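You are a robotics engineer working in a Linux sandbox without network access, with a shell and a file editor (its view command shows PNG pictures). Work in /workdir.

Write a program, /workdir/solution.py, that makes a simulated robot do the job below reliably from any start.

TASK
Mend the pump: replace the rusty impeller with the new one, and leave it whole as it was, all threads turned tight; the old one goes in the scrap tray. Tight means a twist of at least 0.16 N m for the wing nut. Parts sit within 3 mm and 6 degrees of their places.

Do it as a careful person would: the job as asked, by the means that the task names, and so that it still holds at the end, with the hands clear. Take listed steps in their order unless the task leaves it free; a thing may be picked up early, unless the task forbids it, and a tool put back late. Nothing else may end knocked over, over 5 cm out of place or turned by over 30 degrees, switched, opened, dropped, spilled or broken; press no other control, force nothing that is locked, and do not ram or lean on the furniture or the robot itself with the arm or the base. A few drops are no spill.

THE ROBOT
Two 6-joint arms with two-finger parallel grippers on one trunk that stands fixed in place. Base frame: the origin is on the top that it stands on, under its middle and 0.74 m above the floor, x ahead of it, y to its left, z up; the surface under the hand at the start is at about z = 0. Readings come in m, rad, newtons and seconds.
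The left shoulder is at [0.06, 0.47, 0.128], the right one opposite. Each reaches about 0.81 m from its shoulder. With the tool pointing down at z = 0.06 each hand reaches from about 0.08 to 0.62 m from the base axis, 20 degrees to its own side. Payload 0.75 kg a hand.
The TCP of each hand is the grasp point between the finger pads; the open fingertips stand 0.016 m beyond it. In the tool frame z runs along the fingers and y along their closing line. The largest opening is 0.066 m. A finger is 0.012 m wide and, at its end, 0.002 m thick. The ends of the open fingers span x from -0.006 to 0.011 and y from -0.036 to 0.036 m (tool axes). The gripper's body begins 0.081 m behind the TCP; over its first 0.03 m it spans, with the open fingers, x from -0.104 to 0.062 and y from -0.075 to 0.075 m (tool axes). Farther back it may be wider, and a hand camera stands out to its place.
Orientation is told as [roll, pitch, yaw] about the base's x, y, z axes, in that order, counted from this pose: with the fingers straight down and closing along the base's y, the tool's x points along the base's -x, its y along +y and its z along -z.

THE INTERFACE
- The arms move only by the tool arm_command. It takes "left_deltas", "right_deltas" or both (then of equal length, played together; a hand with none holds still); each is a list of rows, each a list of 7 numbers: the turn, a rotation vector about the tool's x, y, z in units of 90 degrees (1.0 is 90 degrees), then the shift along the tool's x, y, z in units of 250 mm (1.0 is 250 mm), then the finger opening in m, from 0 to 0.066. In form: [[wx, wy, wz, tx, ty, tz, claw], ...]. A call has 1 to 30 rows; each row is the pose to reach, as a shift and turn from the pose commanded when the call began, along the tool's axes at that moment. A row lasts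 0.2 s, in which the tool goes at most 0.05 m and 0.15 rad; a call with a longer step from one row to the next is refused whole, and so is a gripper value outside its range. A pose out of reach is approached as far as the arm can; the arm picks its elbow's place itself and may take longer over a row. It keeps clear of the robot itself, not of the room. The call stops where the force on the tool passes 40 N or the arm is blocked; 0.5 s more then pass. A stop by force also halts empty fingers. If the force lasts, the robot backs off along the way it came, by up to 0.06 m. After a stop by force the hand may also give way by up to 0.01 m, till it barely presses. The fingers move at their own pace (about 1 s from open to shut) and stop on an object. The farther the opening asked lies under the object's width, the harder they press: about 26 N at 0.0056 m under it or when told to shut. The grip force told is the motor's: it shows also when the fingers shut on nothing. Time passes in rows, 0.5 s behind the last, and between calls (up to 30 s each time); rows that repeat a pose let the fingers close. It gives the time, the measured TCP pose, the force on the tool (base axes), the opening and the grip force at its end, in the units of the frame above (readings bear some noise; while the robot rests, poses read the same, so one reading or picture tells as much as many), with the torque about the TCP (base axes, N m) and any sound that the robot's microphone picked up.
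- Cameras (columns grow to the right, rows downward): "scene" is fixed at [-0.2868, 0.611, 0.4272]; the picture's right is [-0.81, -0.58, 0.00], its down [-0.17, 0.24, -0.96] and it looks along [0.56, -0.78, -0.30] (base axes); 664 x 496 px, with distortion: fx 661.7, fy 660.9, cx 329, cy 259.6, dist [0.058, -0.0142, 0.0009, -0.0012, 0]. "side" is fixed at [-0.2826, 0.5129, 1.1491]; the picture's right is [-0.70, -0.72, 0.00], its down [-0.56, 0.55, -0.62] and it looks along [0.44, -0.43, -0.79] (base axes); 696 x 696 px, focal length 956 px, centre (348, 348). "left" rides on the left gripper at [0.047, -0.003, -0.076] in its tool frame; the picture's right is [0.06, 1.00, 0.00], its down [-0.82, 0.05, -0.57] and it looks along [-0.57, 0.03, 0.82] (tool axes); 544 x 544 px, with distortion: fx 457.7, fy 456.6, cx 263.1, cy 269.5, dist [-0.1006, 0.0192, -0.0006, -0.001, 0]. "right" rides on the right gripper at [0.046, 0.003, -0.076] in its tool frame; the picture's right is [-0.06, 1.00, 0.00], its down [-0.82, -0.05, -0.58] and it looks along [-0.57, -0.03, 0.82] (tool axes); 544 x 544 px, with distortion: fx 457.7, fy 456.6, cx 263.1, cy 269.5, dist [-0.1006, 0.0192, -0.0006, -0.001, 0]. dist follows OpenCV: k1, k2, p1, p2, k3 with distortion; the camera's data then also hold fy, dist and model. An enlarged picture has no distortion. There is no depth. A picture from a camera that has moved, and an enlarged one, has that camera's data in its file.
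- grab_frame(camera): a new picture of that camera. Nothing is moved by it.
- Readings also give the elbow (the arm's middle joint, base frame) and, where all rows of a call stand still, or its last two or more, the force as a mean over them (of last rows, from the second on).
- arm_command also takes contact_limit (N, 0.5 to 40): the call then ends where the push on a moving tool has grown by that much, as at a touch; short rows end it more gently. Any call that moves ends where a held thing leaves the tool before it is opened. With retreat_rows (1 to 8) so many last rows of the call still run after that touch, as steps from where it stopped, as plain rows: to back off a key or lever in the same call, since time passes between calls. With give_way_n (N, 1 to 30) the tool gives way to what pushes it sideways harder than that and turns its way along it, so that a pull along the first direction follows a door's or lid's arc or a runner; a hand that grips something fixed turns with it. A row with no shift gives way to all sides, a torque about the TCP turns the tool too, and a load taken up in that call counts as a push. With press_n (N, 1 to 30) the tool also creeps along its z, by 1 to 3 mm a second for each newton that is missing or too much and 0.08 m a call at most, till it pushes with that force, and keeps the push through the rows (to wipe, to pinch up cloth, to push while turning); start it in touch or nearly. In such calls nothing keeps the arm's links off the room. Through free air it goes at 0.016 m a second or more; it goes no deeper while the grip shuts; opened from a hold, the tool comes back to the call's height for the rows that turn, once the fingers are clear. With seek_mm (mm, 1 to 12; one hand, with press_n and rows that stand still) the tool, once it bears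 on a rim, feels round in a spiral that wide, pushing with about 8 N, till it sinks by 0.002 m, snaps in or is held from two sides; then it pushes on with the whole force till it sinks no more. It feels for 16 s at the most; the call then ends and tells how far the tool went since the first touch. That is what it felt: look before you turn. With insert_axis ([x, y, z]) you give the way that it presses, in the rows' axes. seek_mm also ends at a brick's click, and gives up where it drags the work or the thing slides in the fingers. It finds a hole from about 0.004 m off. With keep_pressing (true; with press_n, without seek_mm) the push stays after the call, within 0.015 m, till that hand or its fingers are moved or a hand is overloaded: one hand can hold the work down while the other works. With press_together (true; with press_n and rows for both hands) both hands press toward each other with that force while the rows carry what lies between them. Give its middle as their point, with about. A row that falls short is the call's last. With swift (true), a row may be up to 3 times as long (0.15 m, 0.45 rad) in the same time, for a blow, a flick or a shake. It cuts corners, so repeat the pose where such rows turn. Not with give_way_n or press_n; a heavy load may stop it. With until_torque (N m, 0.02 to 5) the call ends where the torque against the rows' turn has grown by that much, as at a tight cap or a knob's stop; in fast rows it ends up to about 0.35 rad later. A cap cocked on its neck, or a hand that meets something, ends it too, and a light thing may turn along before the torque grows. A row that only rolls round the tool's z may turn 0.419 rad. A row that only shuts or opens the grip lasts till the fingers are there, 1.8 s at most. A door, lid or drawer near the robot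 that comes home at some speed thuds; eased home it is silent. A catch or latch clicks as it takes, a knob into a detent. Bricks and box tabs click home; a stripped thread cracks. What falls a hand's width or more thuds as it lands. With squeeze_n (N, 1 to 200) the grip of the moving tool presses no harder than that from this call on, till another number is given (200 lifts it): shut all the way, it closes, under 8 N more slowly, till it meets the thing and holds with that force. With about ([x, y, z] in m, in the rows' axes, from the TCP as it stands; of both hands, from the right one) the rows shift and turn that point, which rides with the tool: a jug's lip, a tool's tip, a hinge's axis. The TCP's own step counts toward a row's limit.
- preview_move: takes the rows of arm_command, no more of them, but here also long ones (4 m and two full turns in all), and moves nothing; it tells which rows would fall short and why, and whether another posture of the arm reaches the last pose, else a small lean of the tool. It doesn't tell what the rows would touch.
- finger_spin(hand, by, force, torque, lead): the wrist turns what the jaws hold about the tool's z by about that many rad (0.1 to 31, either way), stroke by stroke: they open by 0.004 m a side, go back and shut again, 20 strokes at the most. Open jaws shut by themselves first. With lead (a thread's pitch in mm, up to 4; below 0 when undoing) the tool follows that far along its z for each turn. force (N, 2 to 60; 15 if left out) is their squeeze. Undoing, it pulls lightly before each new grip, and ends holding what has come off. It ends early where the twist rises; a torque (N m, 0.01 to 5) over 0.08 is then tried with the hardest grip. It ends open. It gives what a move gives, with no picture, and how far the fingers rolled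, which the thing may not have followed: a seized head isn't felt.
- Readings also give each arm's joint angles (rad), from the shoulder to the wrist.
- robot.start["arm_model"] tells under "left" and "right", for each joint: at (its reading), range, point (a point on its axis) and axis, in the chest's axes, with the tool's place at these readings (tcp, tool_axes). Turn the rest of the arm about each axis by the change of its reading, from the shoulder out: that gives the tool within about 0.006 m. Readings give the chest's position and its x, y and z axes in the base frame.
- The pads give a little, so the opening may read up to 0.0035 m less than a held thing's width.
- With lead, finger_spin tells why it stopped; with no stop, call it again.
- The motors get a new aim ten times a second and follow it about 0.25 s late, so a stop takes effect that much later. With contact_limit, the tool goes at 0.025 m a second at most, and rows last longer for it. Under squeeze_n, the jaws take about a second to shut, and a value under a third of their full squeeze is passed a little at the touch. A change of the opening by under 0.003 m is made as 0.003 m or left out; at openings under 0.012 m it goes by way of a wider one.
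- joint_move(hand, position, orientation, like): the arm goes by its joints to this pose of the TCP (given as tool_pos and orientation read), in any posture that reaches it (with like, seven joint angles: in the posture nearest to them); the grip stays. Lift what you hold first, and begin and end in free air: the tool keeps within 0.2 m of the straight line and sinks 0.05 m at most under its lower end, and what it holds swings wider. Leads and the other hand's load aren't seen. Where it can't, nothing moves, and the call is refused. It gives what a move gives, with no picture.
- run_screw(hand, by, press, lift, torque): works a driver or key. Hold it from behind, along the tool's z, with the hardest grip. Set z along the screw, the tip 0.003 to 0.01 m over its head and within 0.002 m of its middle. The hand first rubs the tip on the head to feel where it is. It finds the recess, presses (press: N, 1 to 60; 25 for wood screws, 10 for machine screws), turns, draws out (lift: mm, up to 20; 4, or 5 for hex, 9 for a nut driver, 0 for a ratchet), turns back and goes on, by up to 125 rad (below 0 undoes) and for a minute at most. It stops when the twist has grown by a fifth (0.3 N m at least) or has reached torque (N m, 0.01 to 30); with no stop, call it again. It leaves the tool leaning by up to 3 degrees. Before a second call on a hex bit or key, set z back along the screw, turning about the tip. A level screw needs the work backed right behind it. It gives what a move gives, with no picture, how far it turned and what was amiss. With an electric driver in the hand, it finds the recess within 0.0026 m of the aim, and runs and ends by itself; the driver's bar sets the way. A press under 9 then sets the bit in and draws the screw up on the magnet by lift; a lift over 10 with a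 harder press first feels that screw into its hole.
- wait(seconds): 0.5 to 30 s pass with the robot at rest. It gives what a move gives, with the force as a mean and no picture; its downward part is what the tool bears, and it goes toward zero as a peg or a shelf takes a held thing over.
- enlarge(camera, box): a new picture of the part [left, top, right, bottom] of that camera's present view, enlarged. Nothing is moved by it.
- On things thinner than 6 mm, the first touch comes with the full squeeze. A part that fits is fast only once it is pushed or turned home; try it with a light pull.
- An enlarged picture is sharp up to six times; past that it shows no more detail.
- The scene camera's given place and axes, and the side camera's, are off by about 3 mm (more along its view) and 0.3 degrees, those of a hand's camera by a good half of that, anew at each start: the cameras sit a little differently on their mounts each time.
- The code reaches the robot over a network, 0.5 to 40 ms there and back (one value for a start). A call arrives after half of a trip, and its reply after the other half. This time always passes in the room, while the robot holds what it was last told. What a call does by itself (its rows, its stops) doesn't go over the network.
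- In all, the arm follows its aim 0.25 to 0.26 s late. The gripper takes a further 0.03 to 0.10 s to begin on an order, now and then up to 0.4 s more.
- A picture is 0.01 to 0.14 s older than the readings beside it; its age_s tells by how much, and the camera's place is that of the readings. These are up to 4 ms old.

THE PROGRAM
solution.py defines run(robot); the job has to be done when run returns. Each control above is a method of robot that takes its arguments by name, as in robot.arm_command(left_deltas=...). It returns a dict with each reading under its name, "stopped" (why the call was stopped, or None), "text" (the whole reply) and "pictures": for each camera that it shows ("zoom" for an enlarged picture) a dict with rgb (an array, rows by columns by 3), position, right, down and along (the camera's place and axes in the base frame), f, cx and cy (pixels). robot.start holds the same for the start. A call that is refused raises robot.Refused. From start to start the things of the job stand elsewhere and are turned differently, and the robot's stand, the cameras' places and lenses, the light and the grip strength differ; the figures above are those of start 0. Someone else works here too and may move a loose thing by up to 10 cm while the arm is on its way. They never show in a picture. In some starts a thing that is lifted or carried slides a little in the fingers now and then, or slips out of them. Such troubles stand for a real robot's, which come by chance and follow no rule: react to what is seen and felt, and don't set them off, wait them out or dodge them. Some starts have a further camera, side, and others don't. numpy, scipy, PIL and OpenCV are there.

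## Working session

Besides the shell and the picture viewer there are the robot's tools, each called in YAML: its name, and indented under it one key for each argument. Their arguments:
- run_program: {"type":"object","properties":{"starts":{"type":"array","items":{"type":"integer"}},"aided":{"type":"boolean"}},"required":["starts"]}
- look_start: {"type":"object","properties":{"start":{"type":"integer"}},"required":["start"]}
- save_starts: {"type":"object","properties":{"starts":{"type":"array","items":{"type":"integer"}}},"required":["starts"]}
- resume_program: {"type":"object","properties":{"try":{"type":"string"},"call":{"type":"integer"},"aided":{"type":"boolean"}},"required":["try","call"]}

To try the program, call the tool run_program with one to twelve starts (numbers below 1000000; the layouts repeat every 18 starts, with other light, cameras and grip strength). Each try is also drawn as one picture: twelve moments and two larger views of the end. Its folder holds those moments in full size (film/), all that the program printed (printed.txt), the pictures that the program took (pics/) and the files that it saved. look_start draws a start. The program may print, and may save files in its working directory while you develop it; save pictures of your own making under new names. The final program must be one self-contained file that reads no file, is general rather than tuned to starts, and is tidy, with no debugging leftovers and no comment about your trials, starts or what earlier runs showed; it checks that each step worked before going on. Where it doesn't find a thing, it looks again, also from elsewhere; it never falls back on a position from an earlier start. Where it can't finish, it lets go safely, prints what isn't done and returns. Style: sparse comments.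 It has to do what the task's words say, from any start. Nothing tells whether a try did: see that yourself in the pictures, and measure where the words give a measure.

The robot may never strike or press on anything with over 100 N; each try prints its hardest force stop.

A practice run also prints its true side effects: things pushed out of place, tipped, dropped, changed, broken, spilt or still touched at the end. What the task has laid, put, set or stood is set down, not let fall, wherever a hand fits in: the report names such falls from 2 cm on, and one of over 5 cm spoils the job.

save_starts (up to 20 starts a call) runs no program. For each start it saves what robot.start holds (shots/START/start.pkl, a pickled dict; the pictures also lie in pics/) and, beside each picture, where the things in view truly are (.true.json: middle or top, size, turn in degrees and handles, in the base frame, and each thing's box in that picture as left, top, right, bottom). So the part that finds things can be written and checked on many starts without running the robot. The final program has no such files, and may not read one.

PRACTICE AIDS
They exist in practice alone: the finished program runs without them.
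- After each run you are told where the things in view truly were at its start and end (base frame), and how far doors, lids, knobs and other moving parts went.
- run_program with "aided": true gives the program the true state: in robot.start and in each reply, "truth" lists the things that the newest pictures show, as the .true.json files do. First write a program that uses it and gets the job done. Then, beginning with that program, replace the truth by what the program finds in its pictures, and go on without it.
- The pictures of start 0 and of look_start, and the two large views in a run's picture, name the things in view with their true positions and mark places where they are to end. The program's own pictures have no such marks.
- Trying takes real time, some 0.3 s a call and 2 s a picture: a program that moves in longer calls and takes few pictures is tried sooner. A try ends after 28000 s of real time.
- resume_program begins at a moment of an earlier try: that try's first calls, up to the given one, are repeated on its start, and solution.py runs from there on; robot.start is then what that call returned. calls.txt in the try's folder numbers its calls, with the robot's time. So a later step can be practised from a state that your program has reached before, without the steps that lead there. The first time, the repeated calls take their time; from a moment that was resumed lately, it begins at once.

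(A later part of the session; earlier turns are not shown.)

```bash
cd /workdir && ls && ls src dev && wc -l src/* && cat src/g_hand.py
```

```text
__pycache__
dev
final.sh
mk.sh
pics
runs
shots
solution.py
src
src_034
src_037
src_043
src_047
src_052
start0
v
dev:
G.json
L.py
an1.py
an2.py
an3.py
an4.py
base0.py
cam0.py
drop.py
e1.py
e10.py
e11.py
e12.py
e2.py
e20.py
e3.py
e4.py
e5.py
e6.py
e7.py
e8.py
e9.py
ed.py
f.sh
fits1.pkl
fits2.pkl
full.py
g.sh
geo.py
h.py
kin0.py
kin1.py
lg.py
mont.py
noside.py
nutdrop.py
p.py
pics.py
rs.sh
sag.py
sag2.py
sagX.pkl
slips.py
sol_037.py
st.py
st_014.py
state.py
t1.out
t1.py
t10.py
t11.py
t12.py
t13.py
t14.py
t15.py
t16.py
t17.py
t18.py
t19.py
t2.py
t3.py
t4.py
t5.py
t6.py
t7.py
t8.py
t9.py
unused.py
x.py

src:
a_head.py
b_mesh.py
c_parts.py
d_vision.py
e_arm.py
f_bench.py
g_hand.py
h_job.py
i_run.py
   92 src/a_head.py
   66 src/b_mesh.py
   89 src/c_parts.py
  247 src/d_vision.py
  234 src/e_arm.py
  292 src/f_bench.py
  402 src/g_hand.py
  376 src/h_job.py
   13 src/i_run.py
 1811 total


# ---------------------------------------------------------------- finding, picking up, setting down

class Handling(Bench):
    # Spreads of a part's pose: on the table, upright or not; in the fingers, as gripped and after sliding (tool axes).
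    STANDING = [.01, .01, .0012, .004, .004, 1]
    LYING = [.005, .005, .005, .06, .06, .06]
    GRIPPED = [.0015, .0007, .002, .015, .015, .2]
    SLID = [.003, .0007, .005, .03, .15, .2]

    def __init__(self, robot):
        super().__init__(robot)
        self.tray = Part("scrap tray", TRAY, "red", .03)
        self.sides = itertools.cycle((-0.3, -1.3, 0.5))

    def in_tray(self, point):
        return self.tray.pose is not None and np.all(np.abs(carry(inv(self.tray.pose), point)[:2]) < (0.055, 0.045))

    def floor(self, part, place):
        """This place, at the height of what a part stands on there."""
        on_plate = np.all(np.abs(carry(inv(self.pump), place)[:2]) < (0.056, 0.062))
        return np.r_[place[:2], 0.006 * on_plate + 0.004 * (part is not self.tray and self.in_tray(place))]

    def hints(self, views, part):
        """Places where the part's colour shows, the likeliest first."""
        places = TABLE[self.in_open(TABLE)]
        for *middle, radius in ((0, 0, .065), (.06, .47, .16), (.06, -.47, .16), (*self.pump[:2, 3], .048)):
            places = places[np.linalg.norm(places[:, :2] - middle, axis=1) > radius]
        found = likely_places(views, part.colour, part.body, part.around, places, 4, 0.3)
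        if part.pose is not None:
            found.sort(key=lambda f: max(np.linalg.norm(f[1][:2] - part.pose[:2, 3]) - 0.11, 0) - 0.2 * f[0])
        return [place for _, place in found]

    def arm_for(self, point, wanted=None):
        for arm in [wanted or self.nearest(point)] + self.arms:
            if self.reaches(arm, point):
                return arm
        return self.nearest(point)

    def recognise(self, view, part, place, reach):
        """The part's pose, if it shows within reach of this place."""
        best = None
        if place[2] < 0.05:
            fit = locate(view, part.model, upright(self.floor(part, place)), (reach, reach, 0), self.STANDING, np.pi)
            note("inspect", part.name, fit, upright(place))
            best = fit if fit.score > part.model.plain and fit.share > 0.4 else None
        if part.dropped:
            fits = locate_anyhow(view, part.model, place + [0, 0, 0.5 * part.top], reach + 0.3 * part.radius)
            if not part.fallen:
                fits.append(locate(view, part.model, part.pose, (.006, .006, .005), self.LYING, 0.1))
            fit = max((f for f in fits if self.credible(view, part, f)), key=lambda f: f.evidence, default=None)
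            note("anyhow", part.name, *((fit, upright(place)) if fit else ()))
            if fit and (best is None or fit.evidence > 1.2 * best.evidence):
                best = fit
        return best and best.pose

    def credible(self, view, part, fit):
        """Whether a fit is plain to see, has the part's colour, rests on something, and is no drawing on the leaflet."""
        points = carry(fit.pose, part.model.points[::10])
        middle, low = points.mean(0), points[:, 2].min()
        expected = not part.fallen and np.linalg.norm(gap(fit.pose, part.pose)[:3]) < 0.008
        if fit.score < (0.8 if expected else 1) * part.model.plain or fit.share < 0.5:
            return False
        if low < -0.004 or min(low, self.clearance(points, part).min()) > 0.006:
            return False
        if part.model is COVER and np.linalg.norm(gap(fit.pose, self.pump)[:2]) < 0.03 and fit.pose[2, 3] < 0.088:
            return False
        if part.model is NUT and not self.in_open(middle, 0.05):
            if view.shows(view.colour("wood"), middle * [1, 1, 0] + lathe([(0.03, 0)], n=24)[0]).mean() < 0.51:
                return False
        return view.shows(view.colour(part.colour), carry(fit.pose, part.body)).mean() > 0.25

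    def spot(self, view, part, place):
        """The part's pose, at this place or else where its colour shows nearby."""
        pose = self.recognise(view, part, place, 0.06 if place[2] > 0.05 and part.fallen else 0.01)
        if pose is None:
            for hint in self.hints([view], part):
                if pose is None and np.linalg.norm(hint[:2] - place[:2]) < 0.14:
                    pose = self.recognise(view, part, hint, 0.012 + 0.3 * part.radius)
        return pose

    def inspect(self, part, place, wanted=None):
        """Look for the part from close above this place; from two sides if it lies askew. Gives the arm that saw it."""
        before, seen = (part.pose, part.fallen), False
        for _ in range(5):
            point = place + [0, 0, part.height]
            arm = self.arm_for(point, wanted)
            yaw = next(self.sides) * arm.sign if part.dropped else self.best_yaw(arm, point, part.opening, part)
            view = self.watch(arm, point, min(place[2] + 0.05 + 1.2 * part.radius, 0.21), yaw, part)
            pose = self.spot(view, part, place)
            if pose is not None:
                self.keep(part, pose)
                off = np.linalg.norm(part.foot[:2] - place[:2])
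                if (seen and off < 0.006) if part.askew else off < 0.02:
                    return arm
                place, seen = part.foot, True
            elif not (seen and part.dropped):
                break
        if before[1]:
            part.pose, part.fallen = before
        return None

    @staticmethod
    def keep(part, pose):
        """Note where a part lies; if it stands upright, in the like turn that is nearest to the last known."""
        was = 0 if part.pose is None else heading(part.pose)
        part.pose, part.fallen = pose, False
        if not part.askew:
            part.pose = upright(pose[:3, 3], was + wrap(heading(pose) - was, part.model.period))

    def guesses(self, part, wanted):
        """Where to look: where it was, on the pump, where its colour shows from above, and so all over the table."""
        stations = [(arm, np.array([x, y * arm.sign, 0]), -0.8) for arm in self.arms for x, y in ((.17, .1), (.2, .3), (.4, .3), (.4, .1))]
        if part.pose is not None:
            place = part.pose[:3, 3] * [1, 1, 0]
            away = np.linalg.norm(place[:2] - self.pump[:2, 3])
            if not part.fallen or away > 0.06:
                yield place if part.fallen else part.foot
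            if part.fallen and away < 0.16:
                yield self.pump[:3, 3] + 0.03 * unit(place - self.pump[:3, 3] * [1, 1, 0])
                yield self.pump[:3, 3]
            stations = [(self.arm_for(place, wanted), place, yaw) for yaw in (0, -1.5)] + stations
        for arm, point, yaw in stations:
            yield from self.hints([self.watch(arm, point, 0.2, yaw * arm.sign, part)], part)[:2]

    def find(self, part, wanted=None):
        tried = []
        for place in self.guesses(part, wanted):
            if all(np.linalg.norm(place - old) > 0.015 for old in tried[1:]):
                tried.append(place)
                arm = self.inspect(part, place, wanted)
                if arm:
                    return arm
        part.dropped = part is not self.tray and part.pose is not None
        raise Trouble(f"the {part.name} was not found")

    def close_on(self, arm, part, yaw):
        """Bring the open fingers down round the part, and shut them."""
        above = pointing_down(part.pose[:3, 3] + [0, 0, part.top + 0.024], yaw)
        arm.grip(part.opening)
        self.travel(arm, above)
        arm.settle(above, 1.2 * MM, 3 * MM, tries=4)
        if not part.seated:
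            fit = locate(self.look(arm, part), part.model, part.pose, (.004, .004, 0), self.STANDING, 0.1)
            note("last look", part.name, fit, part.pose)
            if fit.score < 0.8 * part.model.plain:
                raise Trouble(f"the {part.name} is no longer where it was")
            self.keep(part, fit.pose)
        goal = pointing_down(part.pose[:3, 3] + [0, 0, part.height], yaw)
        if not arm.move(goal, step=0.008):
            raise Trouble(f"the fingers were stopped above the {part.name}")
        arm.settle(goal, 0.7 * MM, 1 * MM, tries=6)
        self.shut(arm, part)

    @staticmethod
    def shut(arm, part, across=None):
        opening, width = arm.opening, arm.grip(0)
        note("shut", part.name, width)
        if width < 1.2 * MM or not (abs(width - across) < 0.005 if across else -0.0025 < width - part.width < 0.0018):
            arm.grip(opening)
            raise Trouble(f"the fingers missed the {part.name}")
        arm.held, part.arm, part.grip = part, arm, inv(arm.pose) @ part.pose
        if not across:
            part.grip[1, 3] = 0

    @staticmethod
    def let_go(arm, rise=0.04):
        arm.bear()
        part = arm.held
        part.pose, part.arm, arm.held = arm.pose @ part.grip, None, None
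        arm.grip(part.opening)
        if rise:
            arm.move(lift(arm.pose, rise), step=0.012)

    def check_grip(self, arm):
        """See how the part sits in the fingers now. Gives the picture, and whether the part showed."""
        part, view, tool = arm.held, arm.look(), arm.pose
        prior = view.blockers.pop()[1]
        axes = np.kron(np.eye(2), np.abs(tool[:3, :3]))
        firm = locate(view, part.model, prior, (.002, .002, 0), axes @ self.GRIPPED, 0.25)
        slid = locate(view, part.model, prior, (.004, .004, .008), axes @ self.SLID, 0.25)
        fit = slid if slid.score > 1.15 * firm.score else firm
        note("grip" if fit is firm else "grip SLID %.2f" % firm.score, part.name, fit, prior)
        shows = fit.score > 0.8 * part.model.plain
        if shows:
            part.grip = inv(tool) @ fit.pose
        view.blockers.append((part.model, tool @ part.grip))
        return view, shows

    def pick_up(self, part, wanted=None):
        for k in range(6):
            arm = self.find(part, wanted)
            point = part.pose[:3, 3] + [0, 0, part.height]
            turns = (heading(part.pose), np.pi) if part.model is NUT else ()
            yaw = self.best_yaw(arm, point, part.opening, part, *turns)
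            room = np.hstack(self.room(part, pointing_down(point, yaw), part.opening, part.width)).min()
            note("room", room)
            if part.askew or room < 0 and part.dropped:
                self.set_right(part)
            else:
                self.close_on(arm, part, yaw)
                arm.move(lift(arm.pose, 0.02), step=0.01)
                if self.check_grip(arm)[1] or k > 2:
                    return arm
                arm.sink(arm.pose)
                self.let_go(arm)
        raise Trouble(f"the {part.name} does not stay upright")

    def hover(self, arm, point, rise):
        """Hold the part upright above this point. Gives its pose once it stands there, and a picture."""
        part = arm.held
        yaw = self.best_yaw(arm, point + [0, 0, part.height], part.opening, part)
        pose = upright(point, yaw + heading(pointing_down((0, 0, 0)) @ part.grip))
        self.travel(arm, lift(pose @ inv(part.grip), rise))
        return pose, self.check_grip(arm)[0]

    def set_down(self, arm, pose):
        part = arm.held
        goal = pose @ inv(part.grip)
        arm.move(lift(goal, 0.006), lift(goal, -0.002), step=0.006)
        for _ in range(8):
            if arm.bear(-6)[2] > -0.6 * MM:
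                break
        note("set down", part.name, gap(arm.pose, goal))
        if arm.pose[2, 3] > goal[2, 3] + 0.008:
            raise Trouble(f"something lies under the {part.name}")
        self.let_go(arm, part.top + 0.012)
        part.pose, part.dropped = upright((*part.pose[:2, 3], pose[2, 3]), heading(part.pose)), False

    def put_aside(self, arm, arms=None):
        if arm.held.awry:
            return self.stand_up(arm)
        spot = next(self.free_spots(arm.held, arms or [arm], self.pump, 0.085))
        self.shunned.append(spot)
        self.set_down(arm, self.hover(arm, spot, 0.025)[0])
        self.shunned.pop()

    def fetch(self, part, arm):
        """Get the part into this hand, by way of the table if only the other one reaches it."""
        for _ in range(4):
            holder = part.arm or self.pick_up(part, arm)
            if holder is arm:
                return
            self.put_aside(holder, self.arms)
        raise Trouble(f"the {part.name} is out of reach")

    def recover(self):
        """Let go of whatever is fast to the pump or held awry, and lift the hand clear."""
        arm = self.working
        if arm and arm.held and arm.held.seated:
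            self.let_go(arm)
        elif arm:
            arm.move(lift(arm.pose, np.clip(0.2 - arm.pose[2, 3], 0, 0.04)), step=0.01)
            arm.jump(arm.pose)
            if arm.held and arm.held.awry:
                self.stand_up(arm)

    # ------------------------------------------------------------ parts that have tumbled

    @staticmethod
    def holds(part):
        """Ways to grip a part where it lies, with the hand not too far from upright: tool pose in the part's axes, width."""
        for point, line, width in PINCHES[part.model]:
            for flip, pitch, depth in itertools.product((0, np.pi), np.arange(36) * 10 * DEG, (8, 12)):
                hold = frame(point, swing(unit(Y + 1e-6), line) @ rot(pitch * Y) @ rot(flip * Z)) @ frame((-3.5 * MM, 0, -depth * MM))
                if (part.pose @ hold)[2, 2] < -0.55:
                    x, y, z = carry(inv(hold), part.model.points).T / MM
                    out = np.abs(y) - width / MM / 2
                    swept = (z < 18) & (np.abs(x - 0.08 * (z + 28)) < 11 - 0.27 * z) & (out > 1.5) & (out < 16 - 0.47 * z)
                    if not swept.any() and z.min() > -45:
                        yield hold, width

    @staticmethod
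    def uprights(part, grip):
        """Which ways may be up, in the tool's axes, when the part is set down from this grip, and how it then leans; least first."""
        ups = dome(86 * DEG, 5 * DEG) * [1, 1, -1]
        table = (carry(grip, part.model.vertices[::3]) @ ups.T).min(0)
        ups = ups[((GRIPPER @ ups.T).min(0) > table + 0.008) & ((finger_points(0.05) @ ups.T).min(0) > table)]
        leans = np.arccos(np.clip(ups @ grip[:3, 2], -1, 1))
        return ups[np.argsort(leans)], np.sort(leans)

    def plan_pinch(self, part):
        """The arm, grip, width and opening that leave the hand room and let it stand the part up best."""
        plans = []
        for hold, width in self.holds(part):
            goal, leans = part.pose @ hold, self.uprights(part, inv(hold))[1]
            tried = sum(np.exp(-np.linalg.norm(gap(goal, M) / ([0.03] * 3 + [0.3] * 3))) for M in part.pinched)
            for slack, risk in ((0.014, 0), (0.008, 0.5)):
                opening = np.clip(width + slack, 0.013, 0.066)
                fingers, body = self.room(part, goal, opening, width)
                ahead = self.clearance(carry(goal @ frame((0, 0, -0.04)), GRIPPER), part)
                low = [carry(goal, points)[:, 2].min() for points in (finger_points(opening), GRIPPER)]
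                if len(leans) and low[0] > -0.001 and min(low[1], body.min(), ahead.min()) > 0.006 and fingers.min() > -0.008:
                    left = 4 * max(leans[0] - 0.3, 0) if leans[0] < part.steady else 3 + 2 * max(leans[0] - 1.5, 0)
                    cost = left + lean(goal @ frame(R=DOWN)) + 3 * tried + risk + 0.5 * (width < 0.005)
                    cost += 0.3 * np.exp(-np.r_[fingers, body - 0.006] / 0.003).sum()
                    plans += [(cost + self.stretch(arm, goal) + 0.2 * abs(arm.yaw(goal) - arm.middle), arm, hold, width, opening)
                              for arm in self.arms]
        for cost, arm, hold, width, opening in sorted(plans, key=lambda plan: plan[0])[:400]:
            if all(arm.posture(lift(part.pose @ hold @ frame((0, 0, -back)), rise)) is not None for back, rise in ((0, 0), (.04, .02))):
                note("plan", cost, arm.side, width, opening, (part.pose @ hold)[:3, 2] * MM, self.uprights(part, inv(hold))[1][0] / DEG)
                return arm, hold, width, opening
        return None

    def drag(self, part):
        """Draw a part that can't be gripped where it lies toward open ground, with the shut fingers behind it or on it."""
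        points, hand = carry(part.pose, part.model.points), hand_points(0)
        pulls = lathe([(0.045, 0)], n=16)[0]
        pull = pulls[np.argmax(sum(self.clearance(part.foot + k * pulls + [0, 0, 0.015], part) for k in (0.3, 0.6, 1)))]
        top = points[np.argmax(points[:, 2] - 0.5 * np.linalg.norm(points[:, :2] - part.foot[:2], axis=1))]
        along, aside, up = ((points - top) @ rot([0, 0, np.arctan2(pull[1], pull[0])])).T
        behind = top + unit(pull) * (along[(np.abs(aside) < 0.006) & (up > -0.005)].min() - 0.005) - [0, 0, 0.005]
        part.drags += 1
        plans = []
        for tip, dislike in ((top, 0.3 * (part.drags % 2)), (behind, 0.3 * (1 - part.drags % 2))):
            for arm, yaw, up in itertools.product(self.arms, np.arange(-120, 121, 30) * DEG, dome(55 * DEG, 15 * DEG)):
                goal = frame(tip, swing(Z, up)) @ pointing_down((0, 0, 0), arm.middle + yaw) @ frame((-3.5 * MM, 0, -0.015))
                way = [goal @ frame((0, 0, -0.05)), goal, nudge(goal, np.r_[pull, 0, 0, 0])]
                room = min(self.clearance(carry(W, hand), part, under=W is goal).min() for W in way)
                if room > -0.005 and carry(goal, GRIPPER)[:, 2].min() > 0.012:
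                    plans.append((dislike + 0.3 * self.stretch(arm, goal) - 0.2 * up[2] + 0.15 * np.exp(-room / 0.005), arm, way))
        for _, arm, way in sorted(plans, key=lambda plan: plan[0]):
            if all(arm.posture(W) is not None for W in way):
                note("drag", part.name, arm.side, pull, way[1][:3, 2] * MM, carry(way[1], (.0035, 0, .015)) - top)
                arm.grip(0)
                self.travel(arm, way[0])
                arm.move(way[1], step=0.008)
                arm.settle(way[1], 1.5 * MM, 1.5 * MM, tries=3)
                arm.move(lift(way[1], -0.007), lift(way[2], -0.007), lift(way[2], 0.03), step=0.005)
                part.pose, part.fallen = nudge(part.pose, np.r_[pull, 0, 0, 0]), True
                return
        raise Trouble(f"the {part.name} lies where no hand gets at it")

    def set_right(self, part):
        """Take a part that lies askew or hemmed in, with the hand tilted as needed, and stand it up in a free place."""
        plan = self.plan_pinch(part)
        if plan is None or sum(np.linalg.norm(M[:2, 3] - part.foot[:2]) < 0.03 for M in part.pinched) > 2:
            part.pinched = []
            return self.drag(part)
        arm, hold, width, opening = plan
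        goal = part.pose @ hold
        part.pinched.append(goal)
        arm.grip(opening)
        self.travel(arm, goal @ frame((0, 0, -0.04)))
        arm.settle(goal @ frame((0, 0, -0.03)), 1.2 * MM, 3 * MM, tries=4)
        fit = locate(self.look(arm, part), part.model, part.pose, (.006, .006, .005), self.LYING, 0.1)
        note("last look", part.name, fit, part.pose)
        part.pose, part.fallen = fit.pose, True
        if fit.score < 0.8 * part.model.plain:
            raise Trouble(f"the {part.name} does not lie as it seemed to")
        goal[:3, 3] = carry(fit.pose, hold[:3, 3])
        arm.move(goal, step=0.008)
        arm.settle(goal, 0.8 * MM, 1 * MM, tries=6)
        if carry(goal, finger_points(width))[:, 2].min() < 0.004:
            arm.sink(goal)
            arm.bear(over=goal)
        self.shut(arm, part, width)
        part.fallen, part.awry, part.pinched = False, True, []
        arm.move(lift(arm.pose, 0.03), step=0.005)
        self.stand_up(arm)

    def stand_poses(self, arm):
        """Poses of the hand in which the held part touches the table in a free place, as nearly upright as can be.

        If it would topple even so, it is laid down with its foot away from the shoulder, which suits the next grip.
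        """
        part, poses = arm.held, []
        ups, leans = self.uprights(part, part.grip)
        stands = leans[0] < part.steady
        costs = (4 * leans if stands else np.abs(leans - 100 * DEG)) + ups[:, 2]
        spots = list(itertools.islice(self.free_spots(part, [arm], arm.pose, 0.11), 6))
        for i, (rank, spot), yaw in itertools.product(np.argsort(costs)[:60:3], enumerate(spots), np.arange(-120, 121, 20) * DEG):
            M = upright((0, 0, 0), arm.middle + yaw) @ frame(R=swing(DOWN @ ups[i], Z) @ DOWN)
            outward = unit(spot[:2] - arm.points[0, :2])
            astray = 0 if stands else max(unit((M @ part.grip)[:2, 2]) @ outward + 0.85, 0)
            points = carry(M @ part.grip, part.model.vertices)
            M[:3, 3] = spot - [*points.mean(0)[:2], points[:, 2].min()]
            poses.append((costs[i] + 5 * astray + 0.1 * rank + 0.1 * abs(yaw) - M[:2, 2] @ outward, M))
        return [M for _, M in sorted(poses, key=lambda pose: pose[0])]

    def stand_up(self, arm):
        """Set down a part that is held awry; it settles the rest of the way by itself."""
        part = arm.held
        for goal in self.stand_poses(arm):
            way = [goal, lift(goal, 0.05), goal @ frame((0, 0, -0.045))]
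            if self.clearance(np.array([carry(W, hand_points(0.066)) for W in way])).min() > 0.015:
                if all(arm.posture(W) is not None for W in way):
                    break
        else:
            raise Trouble(f"no room to stand the {part.name} up")
        spot = carry(goal @ part.grip, part.model.middle) * [1, 1, 0]
        self.shunned.append(spot)
        self.travel(arm, lift(goal, 0.02))
        self.shunned.pop()
        arm.move(goal, step=0.006)
        arm.settle(goal, 3 * MM, 1.5 * MM, tries=3)
        note("stand up", part.name, gap(arm.pose, goal), lean(goal @ part.grip) / DEG, goal[:3, 2] * MM, spot)
        part.pose, part.awry, part.arm, arm.held = upright(spot), False, None, None
        arm.grip(0.066)
        arm.move(arm.pose @ frame((0, 0, -0.045)), step=0.008)
        part.fallen = True
```

```bash
cd /workdir && cat src/f_bench.py
```

```text
# ---------------------------------------------------------------- the bench

def board(across, heights):
    """Points on the leaning leaflet; the origin is the middle of its foot."""
    return np.array([(0.57 * z, y, z) for y in across for z in heights])


def finger_points(opening):
    """Points on the outside of the fingers, in the tool's axes."""
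    layers = ((0, .009, .002, .016), (-.007, .011, .01, 0), (-.017, .017, .023, -.028))
    return np.array([(x, side * (opening / 2 + y), z) for side in (1, -1) for *across, y, z in layers for x in across])


GRIPPER = np.array([(x, y, -.068) for x in (-.03, .03) for y in np.linspace(-.075, .075, 7)]
                   + [(x, y, z) for x, z in ((.065, -.066), (-.06, -.088), (-.09, -.088), (-.12, -.088)) for y in (-.035, 0, .035)]
                   + [(x, y, z) for x in (-.035, .035) for y in (-.035, .035) for z in (-.14, -.21)])


def hand_points(opening):
    return np.vstack([finger_points(opening), GRIPPER])


class Part:
    """A loose thing: how it looks, how it is gripped, and where it was last seen."""

    def __init__(self, name, model, colour, height, width=0.0, opening=0.036):
        self.name, self.model, self.colour = name, model, colour
        self.height, self.width, self.opening = height, width, opening
        self.seat = self.pose = self.arm = self.grip = None
        self.seated = self.fallen = self.dropped = self.awry = False
        self.pinched, self.drags = [], 0
        self.turns = self.thread = 0.0
        spans = np.linalg.norm(model.points[:, :2], axis=1)
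        self.radius, self.top = spans.max(), model.points[:, 2].max()
        base = np.linalg.norm(model.vertices[model.vertices[:, 2] == 0], axis=1).max()
        self.steady = 0.8 * np.arctan(base / (0.37 * self.top))  # from a smaller lean it rights itself
        self.body = model.points[np.linspace(0, len(spans) - 1, 50).astype(int)] * [0.8, 0.8, 1]
        self.around = lathe([(1.2 * self.radius + 0.012, self.top / 2)], n=20)[0]

    @property
    def askew(self):
        """Whether it lies otherwise than upright on the table."""
        return lean(self.pose) > 4 * DEG or self.pose[2, 3] > 0.012

    @property
    def foot(self):
        """The point under its middle, level with its lowest one."""
        return np.r_[carry(self.pose, self.model.middle)[:2], carry(self.pose, self.model.vertices)[:, 2].min()]

    def bounds(self):
        """Upright cylinders round the part: x, y, radius, bottom, top."""
        if self.model is TRAY:
            rim = carry(self.pose, TRAY.points[TRAY.points[:, 2] > 0.026][::2])
            return [(*self.pose[:2, 3], 0.045, 0, 0.004)] + [(x, y, 0.002, 0, z) for x, y, z in rim]
        points = carry(self.pose, self.model.vertices)
        middle = self.foot[:2]
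        radius = np.linalg.norm(points[:, :2] - middle, axis=1).max()
        plate = [(*middle, 0.045, 0, 0.102)] * (self.seated and self.model is COVER)
        return [(*middle, min(radius, 0.02) if self.seated else radius, points[:, 2].min(), points[:, 2].max())] + plate


class Bench:
    """What stands where, and moves that keep clear of it."""

    def __init__(self, robot):
        self.link = Link(robot)
        self.arms = [Arm(self.link, side) for side in ("left", "right")]
        self.parts, self.shunned, self.leeway = [], [], 0.0
        self.pump = self.leaflet = self.working = None

    def fixed_views(self):
        return [View(self.link.picture(name)) for name in ("scene", "side") if name in self.link.start["pictures"]]

    def in_open(self, places, margin=0.01):
        """Which places are neither under the leaflet nor behind it."""
        if self.leaflet is None:
            return np.ones(places.shape[:-1], bool)
        x, y, _ = carry(inv(self.leaflet), places).T
        return (x < -margin) | (np.abs(y) > 0.22 + 0.5 * x)

    def standing(self, but=None):
        """The parts whose places are known."""
        return [p for p in self.parts if p is not but and p.pose is not None and p.arm is None and not p.fallen]

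    def obstacles(self, but=None):
        """Upright cylinders: x, y, radius, bottom, top."""
        rows = [(0, 0, .06, 0, .12), (0, 0, .03, 0, 1)]
        for side in (1, -1):
            rows += [(.06, .47 * side, .11, 0, .13), (.3, 10.58 * side, 10, 0, .3)]
        if self.pump is not None:
            shape = np.array([(0, 0, .045, 0, .094), (0, STUD, .012, .08, .114), (0, -STUD, .012, .08, .114), (-.04, 0, .026, 0, .05)]
                             + [(x, -.022, .013, .071, .097) for x in (.05, .07, .088)]
                             + [(x, y, .035, 0, .009) for x in (-.028, .028) for y in (-.034, .034)])
            rows += np.c_[carry(self.pump, shape[:, :3] * [1, 1, 0])[:, :2], shape[:, 2:]].tolist()
        if any(p.fallen for p in self.parts):
            rows.append((*self.pump[:2, 3], .06, .08, .135))
        return np.array(rows + [row for p in self.standing(but) for row in p.bounds()])

    def clearance(self, points, but=None, under=False):
        """Distance of each point from the nearest obstacle. The room under an overhang counts only if asked for."""
        things, z = self.obstacles(but), points[..., None, 2]
        aside = np.linalg.norm(points[..., None, :2] - things[:, :2], axis=-1) - things[:, 2]
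        room = np.maximum(np.maximum(aside, z - things[:, 4]), things[:, 3] - z if under else -1).min(-1)
        if self.leaflet is None:
            return room
        x, y, z = np.moveaxis(carry(inv(self.leaflet), points), -1, 0)
        return np.minimum(room, np.max([0.45 * z - 0.87 * x - 0.002, np.abs(y) - 0.235, z - 0.275, x - 0.21], 0))

    def room(self, part, M, opening, width):
        """Clearance of the fingers while they close on a part, and of the gripper's body."""
        fingers = np.array([finger_points(w) for w in np.linspace(opening, width, 4)])
        return self.clearance(carry(M, fingers), part).min(0), self.clearance(carry(M, GRIPPER), part)

    @staticmethod
    def reaches(arm, point, heights=(0.0, 0.045)):
        return all(arm.posture(pointing_down(point + [0, 0, h], arm.middle)) is not None for h in heights)

    @staticmethod
    def stretch(arm, M):
        return np.linalg.norm(arm.points[0, :2] - M[:2, 3])

    def nearest(self, point):
        return self.arms[int(point[1] < 0)]

    def best_yaw(self, arm, point, opening, but=None, base=0.0, period=15 * DEG):
        """Of the headings base + k * period, one that leaves the hand room and the wrist at ease."""
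        yaws = np.array([base + k * period for k in range(-int(7 / period), int(7 / period) + 1)])
        yaws = yaws[np.abs(yaws - arm.middle) < 136 * DEG]
        room = [self.clearance(carry(pointing_down(point, yaw), hand_points(opening)), but) for yaw in yaws]
        yaws = yaws[np.argsort(np.exp(-np.array(room) / 0.008).sum(1) + 0.1 * np.abs(yaws + arm.sign * 0.3))]
        return next((yaw for yaw in yaws if arm.posture(pointing_down(point, yaw)) is not None), yaws[0])

    def within_reach(self, arm, M):
        """The pose, drawn toward the shoulder as far as needed, if that helps."""
        inward = np.r_[unit(arm.points[0, :2] - M[:2, 3]), 0, 0, 0, 0]
        nearer = (nudge(M, d * inward) for d in np.arange(0, self.stretch(arm, M) - 0.35, 0.01))
        return next((W for W in nearer if arm.posture(W) is not None), M)

    @staticmethod
    def shape(arm):
        """Outer points of the hand and of what it holds."""
        points = hand_points(arm.read("width"))
        if arm.held:
            part = arm.held
            rings = lathe([(part.radius, 0), (0.5 * part.radius, 0), (0.3 * part.radius, part.top)], n=10)
            points = np.vstack([points, carry(part.grip, rings.reshape(-1, 3))])
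        return points

    def line(self, arm, ends):
        """Poses on the lowest straight way between two poses that is clear, and the room that it leaves to spare."""
        shape, yaws = self.shape(arm), [arm.yaw(end) for end in ends]
        tilts = [gap(end, pointing_down(end[:3, 3], yaw)) for end, yaw in zip(ends, yaws)]
        given = min(self.clearance(carry(end, shape)).min() for end in ends)
        for height in np.arange(0.05 - min((shape @ end[2, :3]).min() for end in ends), 0.21, 0.012):
            first, last = (self.within_reach(arm, lift(end, max(height - end[2, 3], 0))) for end in ends)
            way = [nudge(pointing_down(first[:3, 3] * (1 - k) + last[:3, 3] * k, np.interp(k, (0, 1), yaws)),
                         tilts[0] * (1 - k) + tilts[1] * k) for k in np.linspace(0, 1, 25)]
            room = self.clearance(np.array([carry(W, shape) for W in way])).min()
            if room > np.clip(given - 0.001, 0.008, 0.018):
                break
        return [first, way[12], last, ends[1]], room - np.clip(given - 0.002, -0.015, 0)

    def travel(self, arm, M):
        """Go to a pose in free air, round the leaflet if need be, with the other arm out of the way."""
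        if self.working not in (None, arm):
            self.park(self.working)
        self.working = arm
        way, spare = self.line(arm, (arm.pose, M))
        corners = [pointing_down((0.17, y, 0.2), arm.yaw(M)) for y in np.arange(-0.2, 0.31, 0.1) * arm.sign]
        for corner in sorted(corners, key=lambda C: sum(np.linalg.norm(gap(C, end)[:2]) for end in (way[0], M))):
            if spare < 0 and arm.posture(corner) is not None:
                note("detour", spare, corner[:3, 3])
                (there, one), (onward, other) = self.line(arm, (arm.pose, corner)), self.line(arm, (corner, M))
                if min(one, other) > spare:
                    way, spare = there + onward, min(one, other)
        if spare < -self.leeway:
            self.leeway = min(self.leeway + 0.002, 0.012)  # the obstacles are drawn on the large side
            raise Unreachable(f"the {arm.side} hand has no clear way")
        if not arm.move(*way):
            raise Trouble(f"the {arm.side} arm was stopped on its way")
        note("arrived", gap(M, arm.pose)) if np.linalg.norm(gap(M, arm.pose)[:3]) > 0.011 else None
        if np.linalg.norm(gap(M, arm.pose)[:3]) > 0.025:
            arm.jump(arm.pose)
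            raise Unreachable(f"the {arm.side} arm fell short")

    def park(self, arm):
        self.working = None
        self.travel(arm, pointing_down((0.22, 0.38 * arm.sign, 0.2)))
        self.working = None

    def look(self, arm, but=None):
        view = arm.look()
        view.blockers += [(OPEN_PUMP, self.pump), (TRUNK, np.eye(4))]
        if self.leaflet is not None:
            view.blockers.append((LEAFLET, self.leaflet @ frame(0.005 * X)))
        view.blockers += [(p.model, p.pose) for p in self.standing(but) if p.model is not TRAY]
        return view

    def watch(self, arm, point, height, yaw, but=None):
        """A picture of a point, from a hand at this height and heading, or as near to them as there is room and sight."""
        if arm.held is None and arm.opening < 0.06:
            arm.grip(0.066)
        stands = []
        for z, turn in itertools.product(np.arange(height, 0.3, 0.01), yaw + np.arange(-6, 7) * 0.5):
            M = pointing_down(point * [1, 1, 0] - 0.4 * (z - point[2]) * rot([0, 0, turn])[:, 0] + [0, 0, z], turn)
            if abs(turn - arm.middle) < 140 * DEG and self.stretch(arm, M) > 0.18:
                sight = np.linspace(point, (M @ arm.mount)[:3, 3], 12)[1:]
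                hidden = point[2] < 0.06 and self.clearance(sight[sight[:, 2] < 0.1], but, under=True).min(initial=1) < 0
                stands.append((z + 0.07 * abs(turn - yaw) + 0.15 * hidden, M))
        for _, M in sorted(stands, key=lambda stand: stand[0]):
            M = self.within_reach(arm, M)
            if self.clearance(carry(M, self.shape(arm))).min() > 0.012:
                with contextlib.suppress(Unreachable):
                    self.travel(arm, M)
                break
        return self.look(arm, but)

    def free_spots(self, part, arms, near, space):
        """Places on the table that these arms reach, away from everything and not far from near; the best first."""
        places = TABLE[self.in_open(TABLE)][::5]
        places = places[(places[:, 0] > 0.08) & (np.abs(places[:, 1]) < 0.45)]
        room = self.clearance(places, part) - part.radius
        away = np.linalg.norm(places[:, :2] - near[:2, 3], axis=1)
        reach = np.array([np.linalg.norm(places[:, :2] - arm.points[0, :2], axis=1) for arm in arms])
        worth = np.minimum(room - max(space - part.radius, 0.035), 0) - 0.2 * away - 0.3 * np.maximum(reach.max(0) - 0.48, 0)
        for spot in self.shunned:
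            worth -= 0.1 * (np.linalg.norm(places - spot, axis=1) < part.radius + 0.035)
        allowed = (room > 0.012) & (reach.max(0) < 0.575) & (reach.min(0) > 0.2)
        if not allowed.any():
            raise Trouble(f"no free place for the {part.name}")
        while allowed.any():
            best = places[allowed][np.argmax(worth[allowed])]
            allowed &= np.linalg.norm(places - best, axis=1) > 0.05
            yield best

    def find_leaflet(self, views):
        across = np.linspace(-.2, .2, 11)
        face, front = board(across, (.008, .02, .06, .14, .24)), np.array([(x, y, 0) for y in across for x in (-.01, -.025)])
        found = [(score, upright(place, yaw)) for yaw in np.arange(-.5, .51, .1)
                 for score, place in likely_places(views, "grey", turned(face, yaw), turned(front, yaw), TABLE[::3], 1, 2)]
        if found:
            rough = max(found, key=lambda f: f[0])[1] @ frame(-0.01 * X)
            fit = locate(views[0], LEAFLET, rough, (.04, .06, 0), [.05, .05, .003, .004, .004, .2], 0.15)
            self.leaflet = upright(fit.pose[:3, 3] * [1, 1, 0], heading(fit.pose)) if fit.score > 0.2 else rough

    @staticmethod
    def find_pump(views):
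        body = np.vstack(lathe([(.055, .006), (.03, .03), (.03, .05), (.03, .075)], n=10))
        for turn in (0.5, np.pi):
            for view in views:
                for _, place in likely_places([view], "green", body, lathe([(.11, 0)], n=20)[0], count=2):
                    fit = locate(view, CLOSED_PUMP, upright(place + [0, 0, MIDDLE]), (.06, .06, 0), [.1, .1, .003, .005, .005, 1], turn)
                    if fit.score > 0.27 and fit.share > 0.7:
                        return upright((*fit.pose[:2, 3], MIDDLE), heading(fit.pose))
        return None

    def survey(self):
        """Find the leaflet and the pump; gives the pictures that were used."""
        pictures = self.link.start["pictures"]
        views = [View(pictures[name]) for name in ("side", "scene", "left", "right") if name in pictures]
        self.find_leaflet(views)
        self.pump = self.find_pump(views)
        for arm in self.arms:
            arm.jump(pointing_down((0.22, 0.38 * arm.sign, 0.22)))
        for arm, y in zip(self.arms * 2, (0.1, -0.1, 0.2, -0.2)):
            if self.pump is None:
                self.travel(arm, self.within_reach(arm, pointing_down((0.15, y, 0.25), -2 * y)))
                self.pump = self.find_pump([arm.look()] + self.fixed_views())
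        if self.pump is None:
            raise Trouble("the pump was not found")
        return views

    def calibrate(self, arm):
        """Look at the pump from several sides, till the arm's model and the pictures agree."""
        arm.grip(0.066)
        arm.errors, arm.sightings = np.zeros(24), []
        stations = [(-.03, .05, .22, 0), (-.03, .06, .2, -.9), (0, .03, .18, .6), (-.01, .04, .17, 0), (-.03, .06, .165, -1.4),
                    (-.05, .02, .19, -.4), (0, .07, .17, -1.1), (-.04, 0, .175, .3)]
        for x, y, z, yaw in stations:
            self.travel(arm, self.within_reach(arm, pointing_down(self.pump[:3, 3] + [x, y * arm.sign, z - MIDDLE], yaw * arm.sign)))
            view, rough = arm.look(), len(arm.sightings) < 2
            spread = [.02] * 3 + [.1] * 3
            fit = locate(view, CLOSED_PUMP, self.pump, (.024, .024, .012) if rough else (.006, .006, .004), spread, 0.1 if rough else 0.03)
            fit = Fit(view, CLOSED_PUMP, fit.pose, self.pump, spread, (9, 6, 4, 3, 2, 1.5))
            note("calibrate", arm.side, fit, self.pump)
            if fit.score > 0.27:
                arm.learn(view, fit, self.pump)
                if len(arm.sightings) >= 5 and np.linalg.norm(gap(fit.pose, self.pump)[:3]) < 2 * MM:
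                    return
        raise Trouble(f"the {arm.side} hand's camera does not make out the pump")
```

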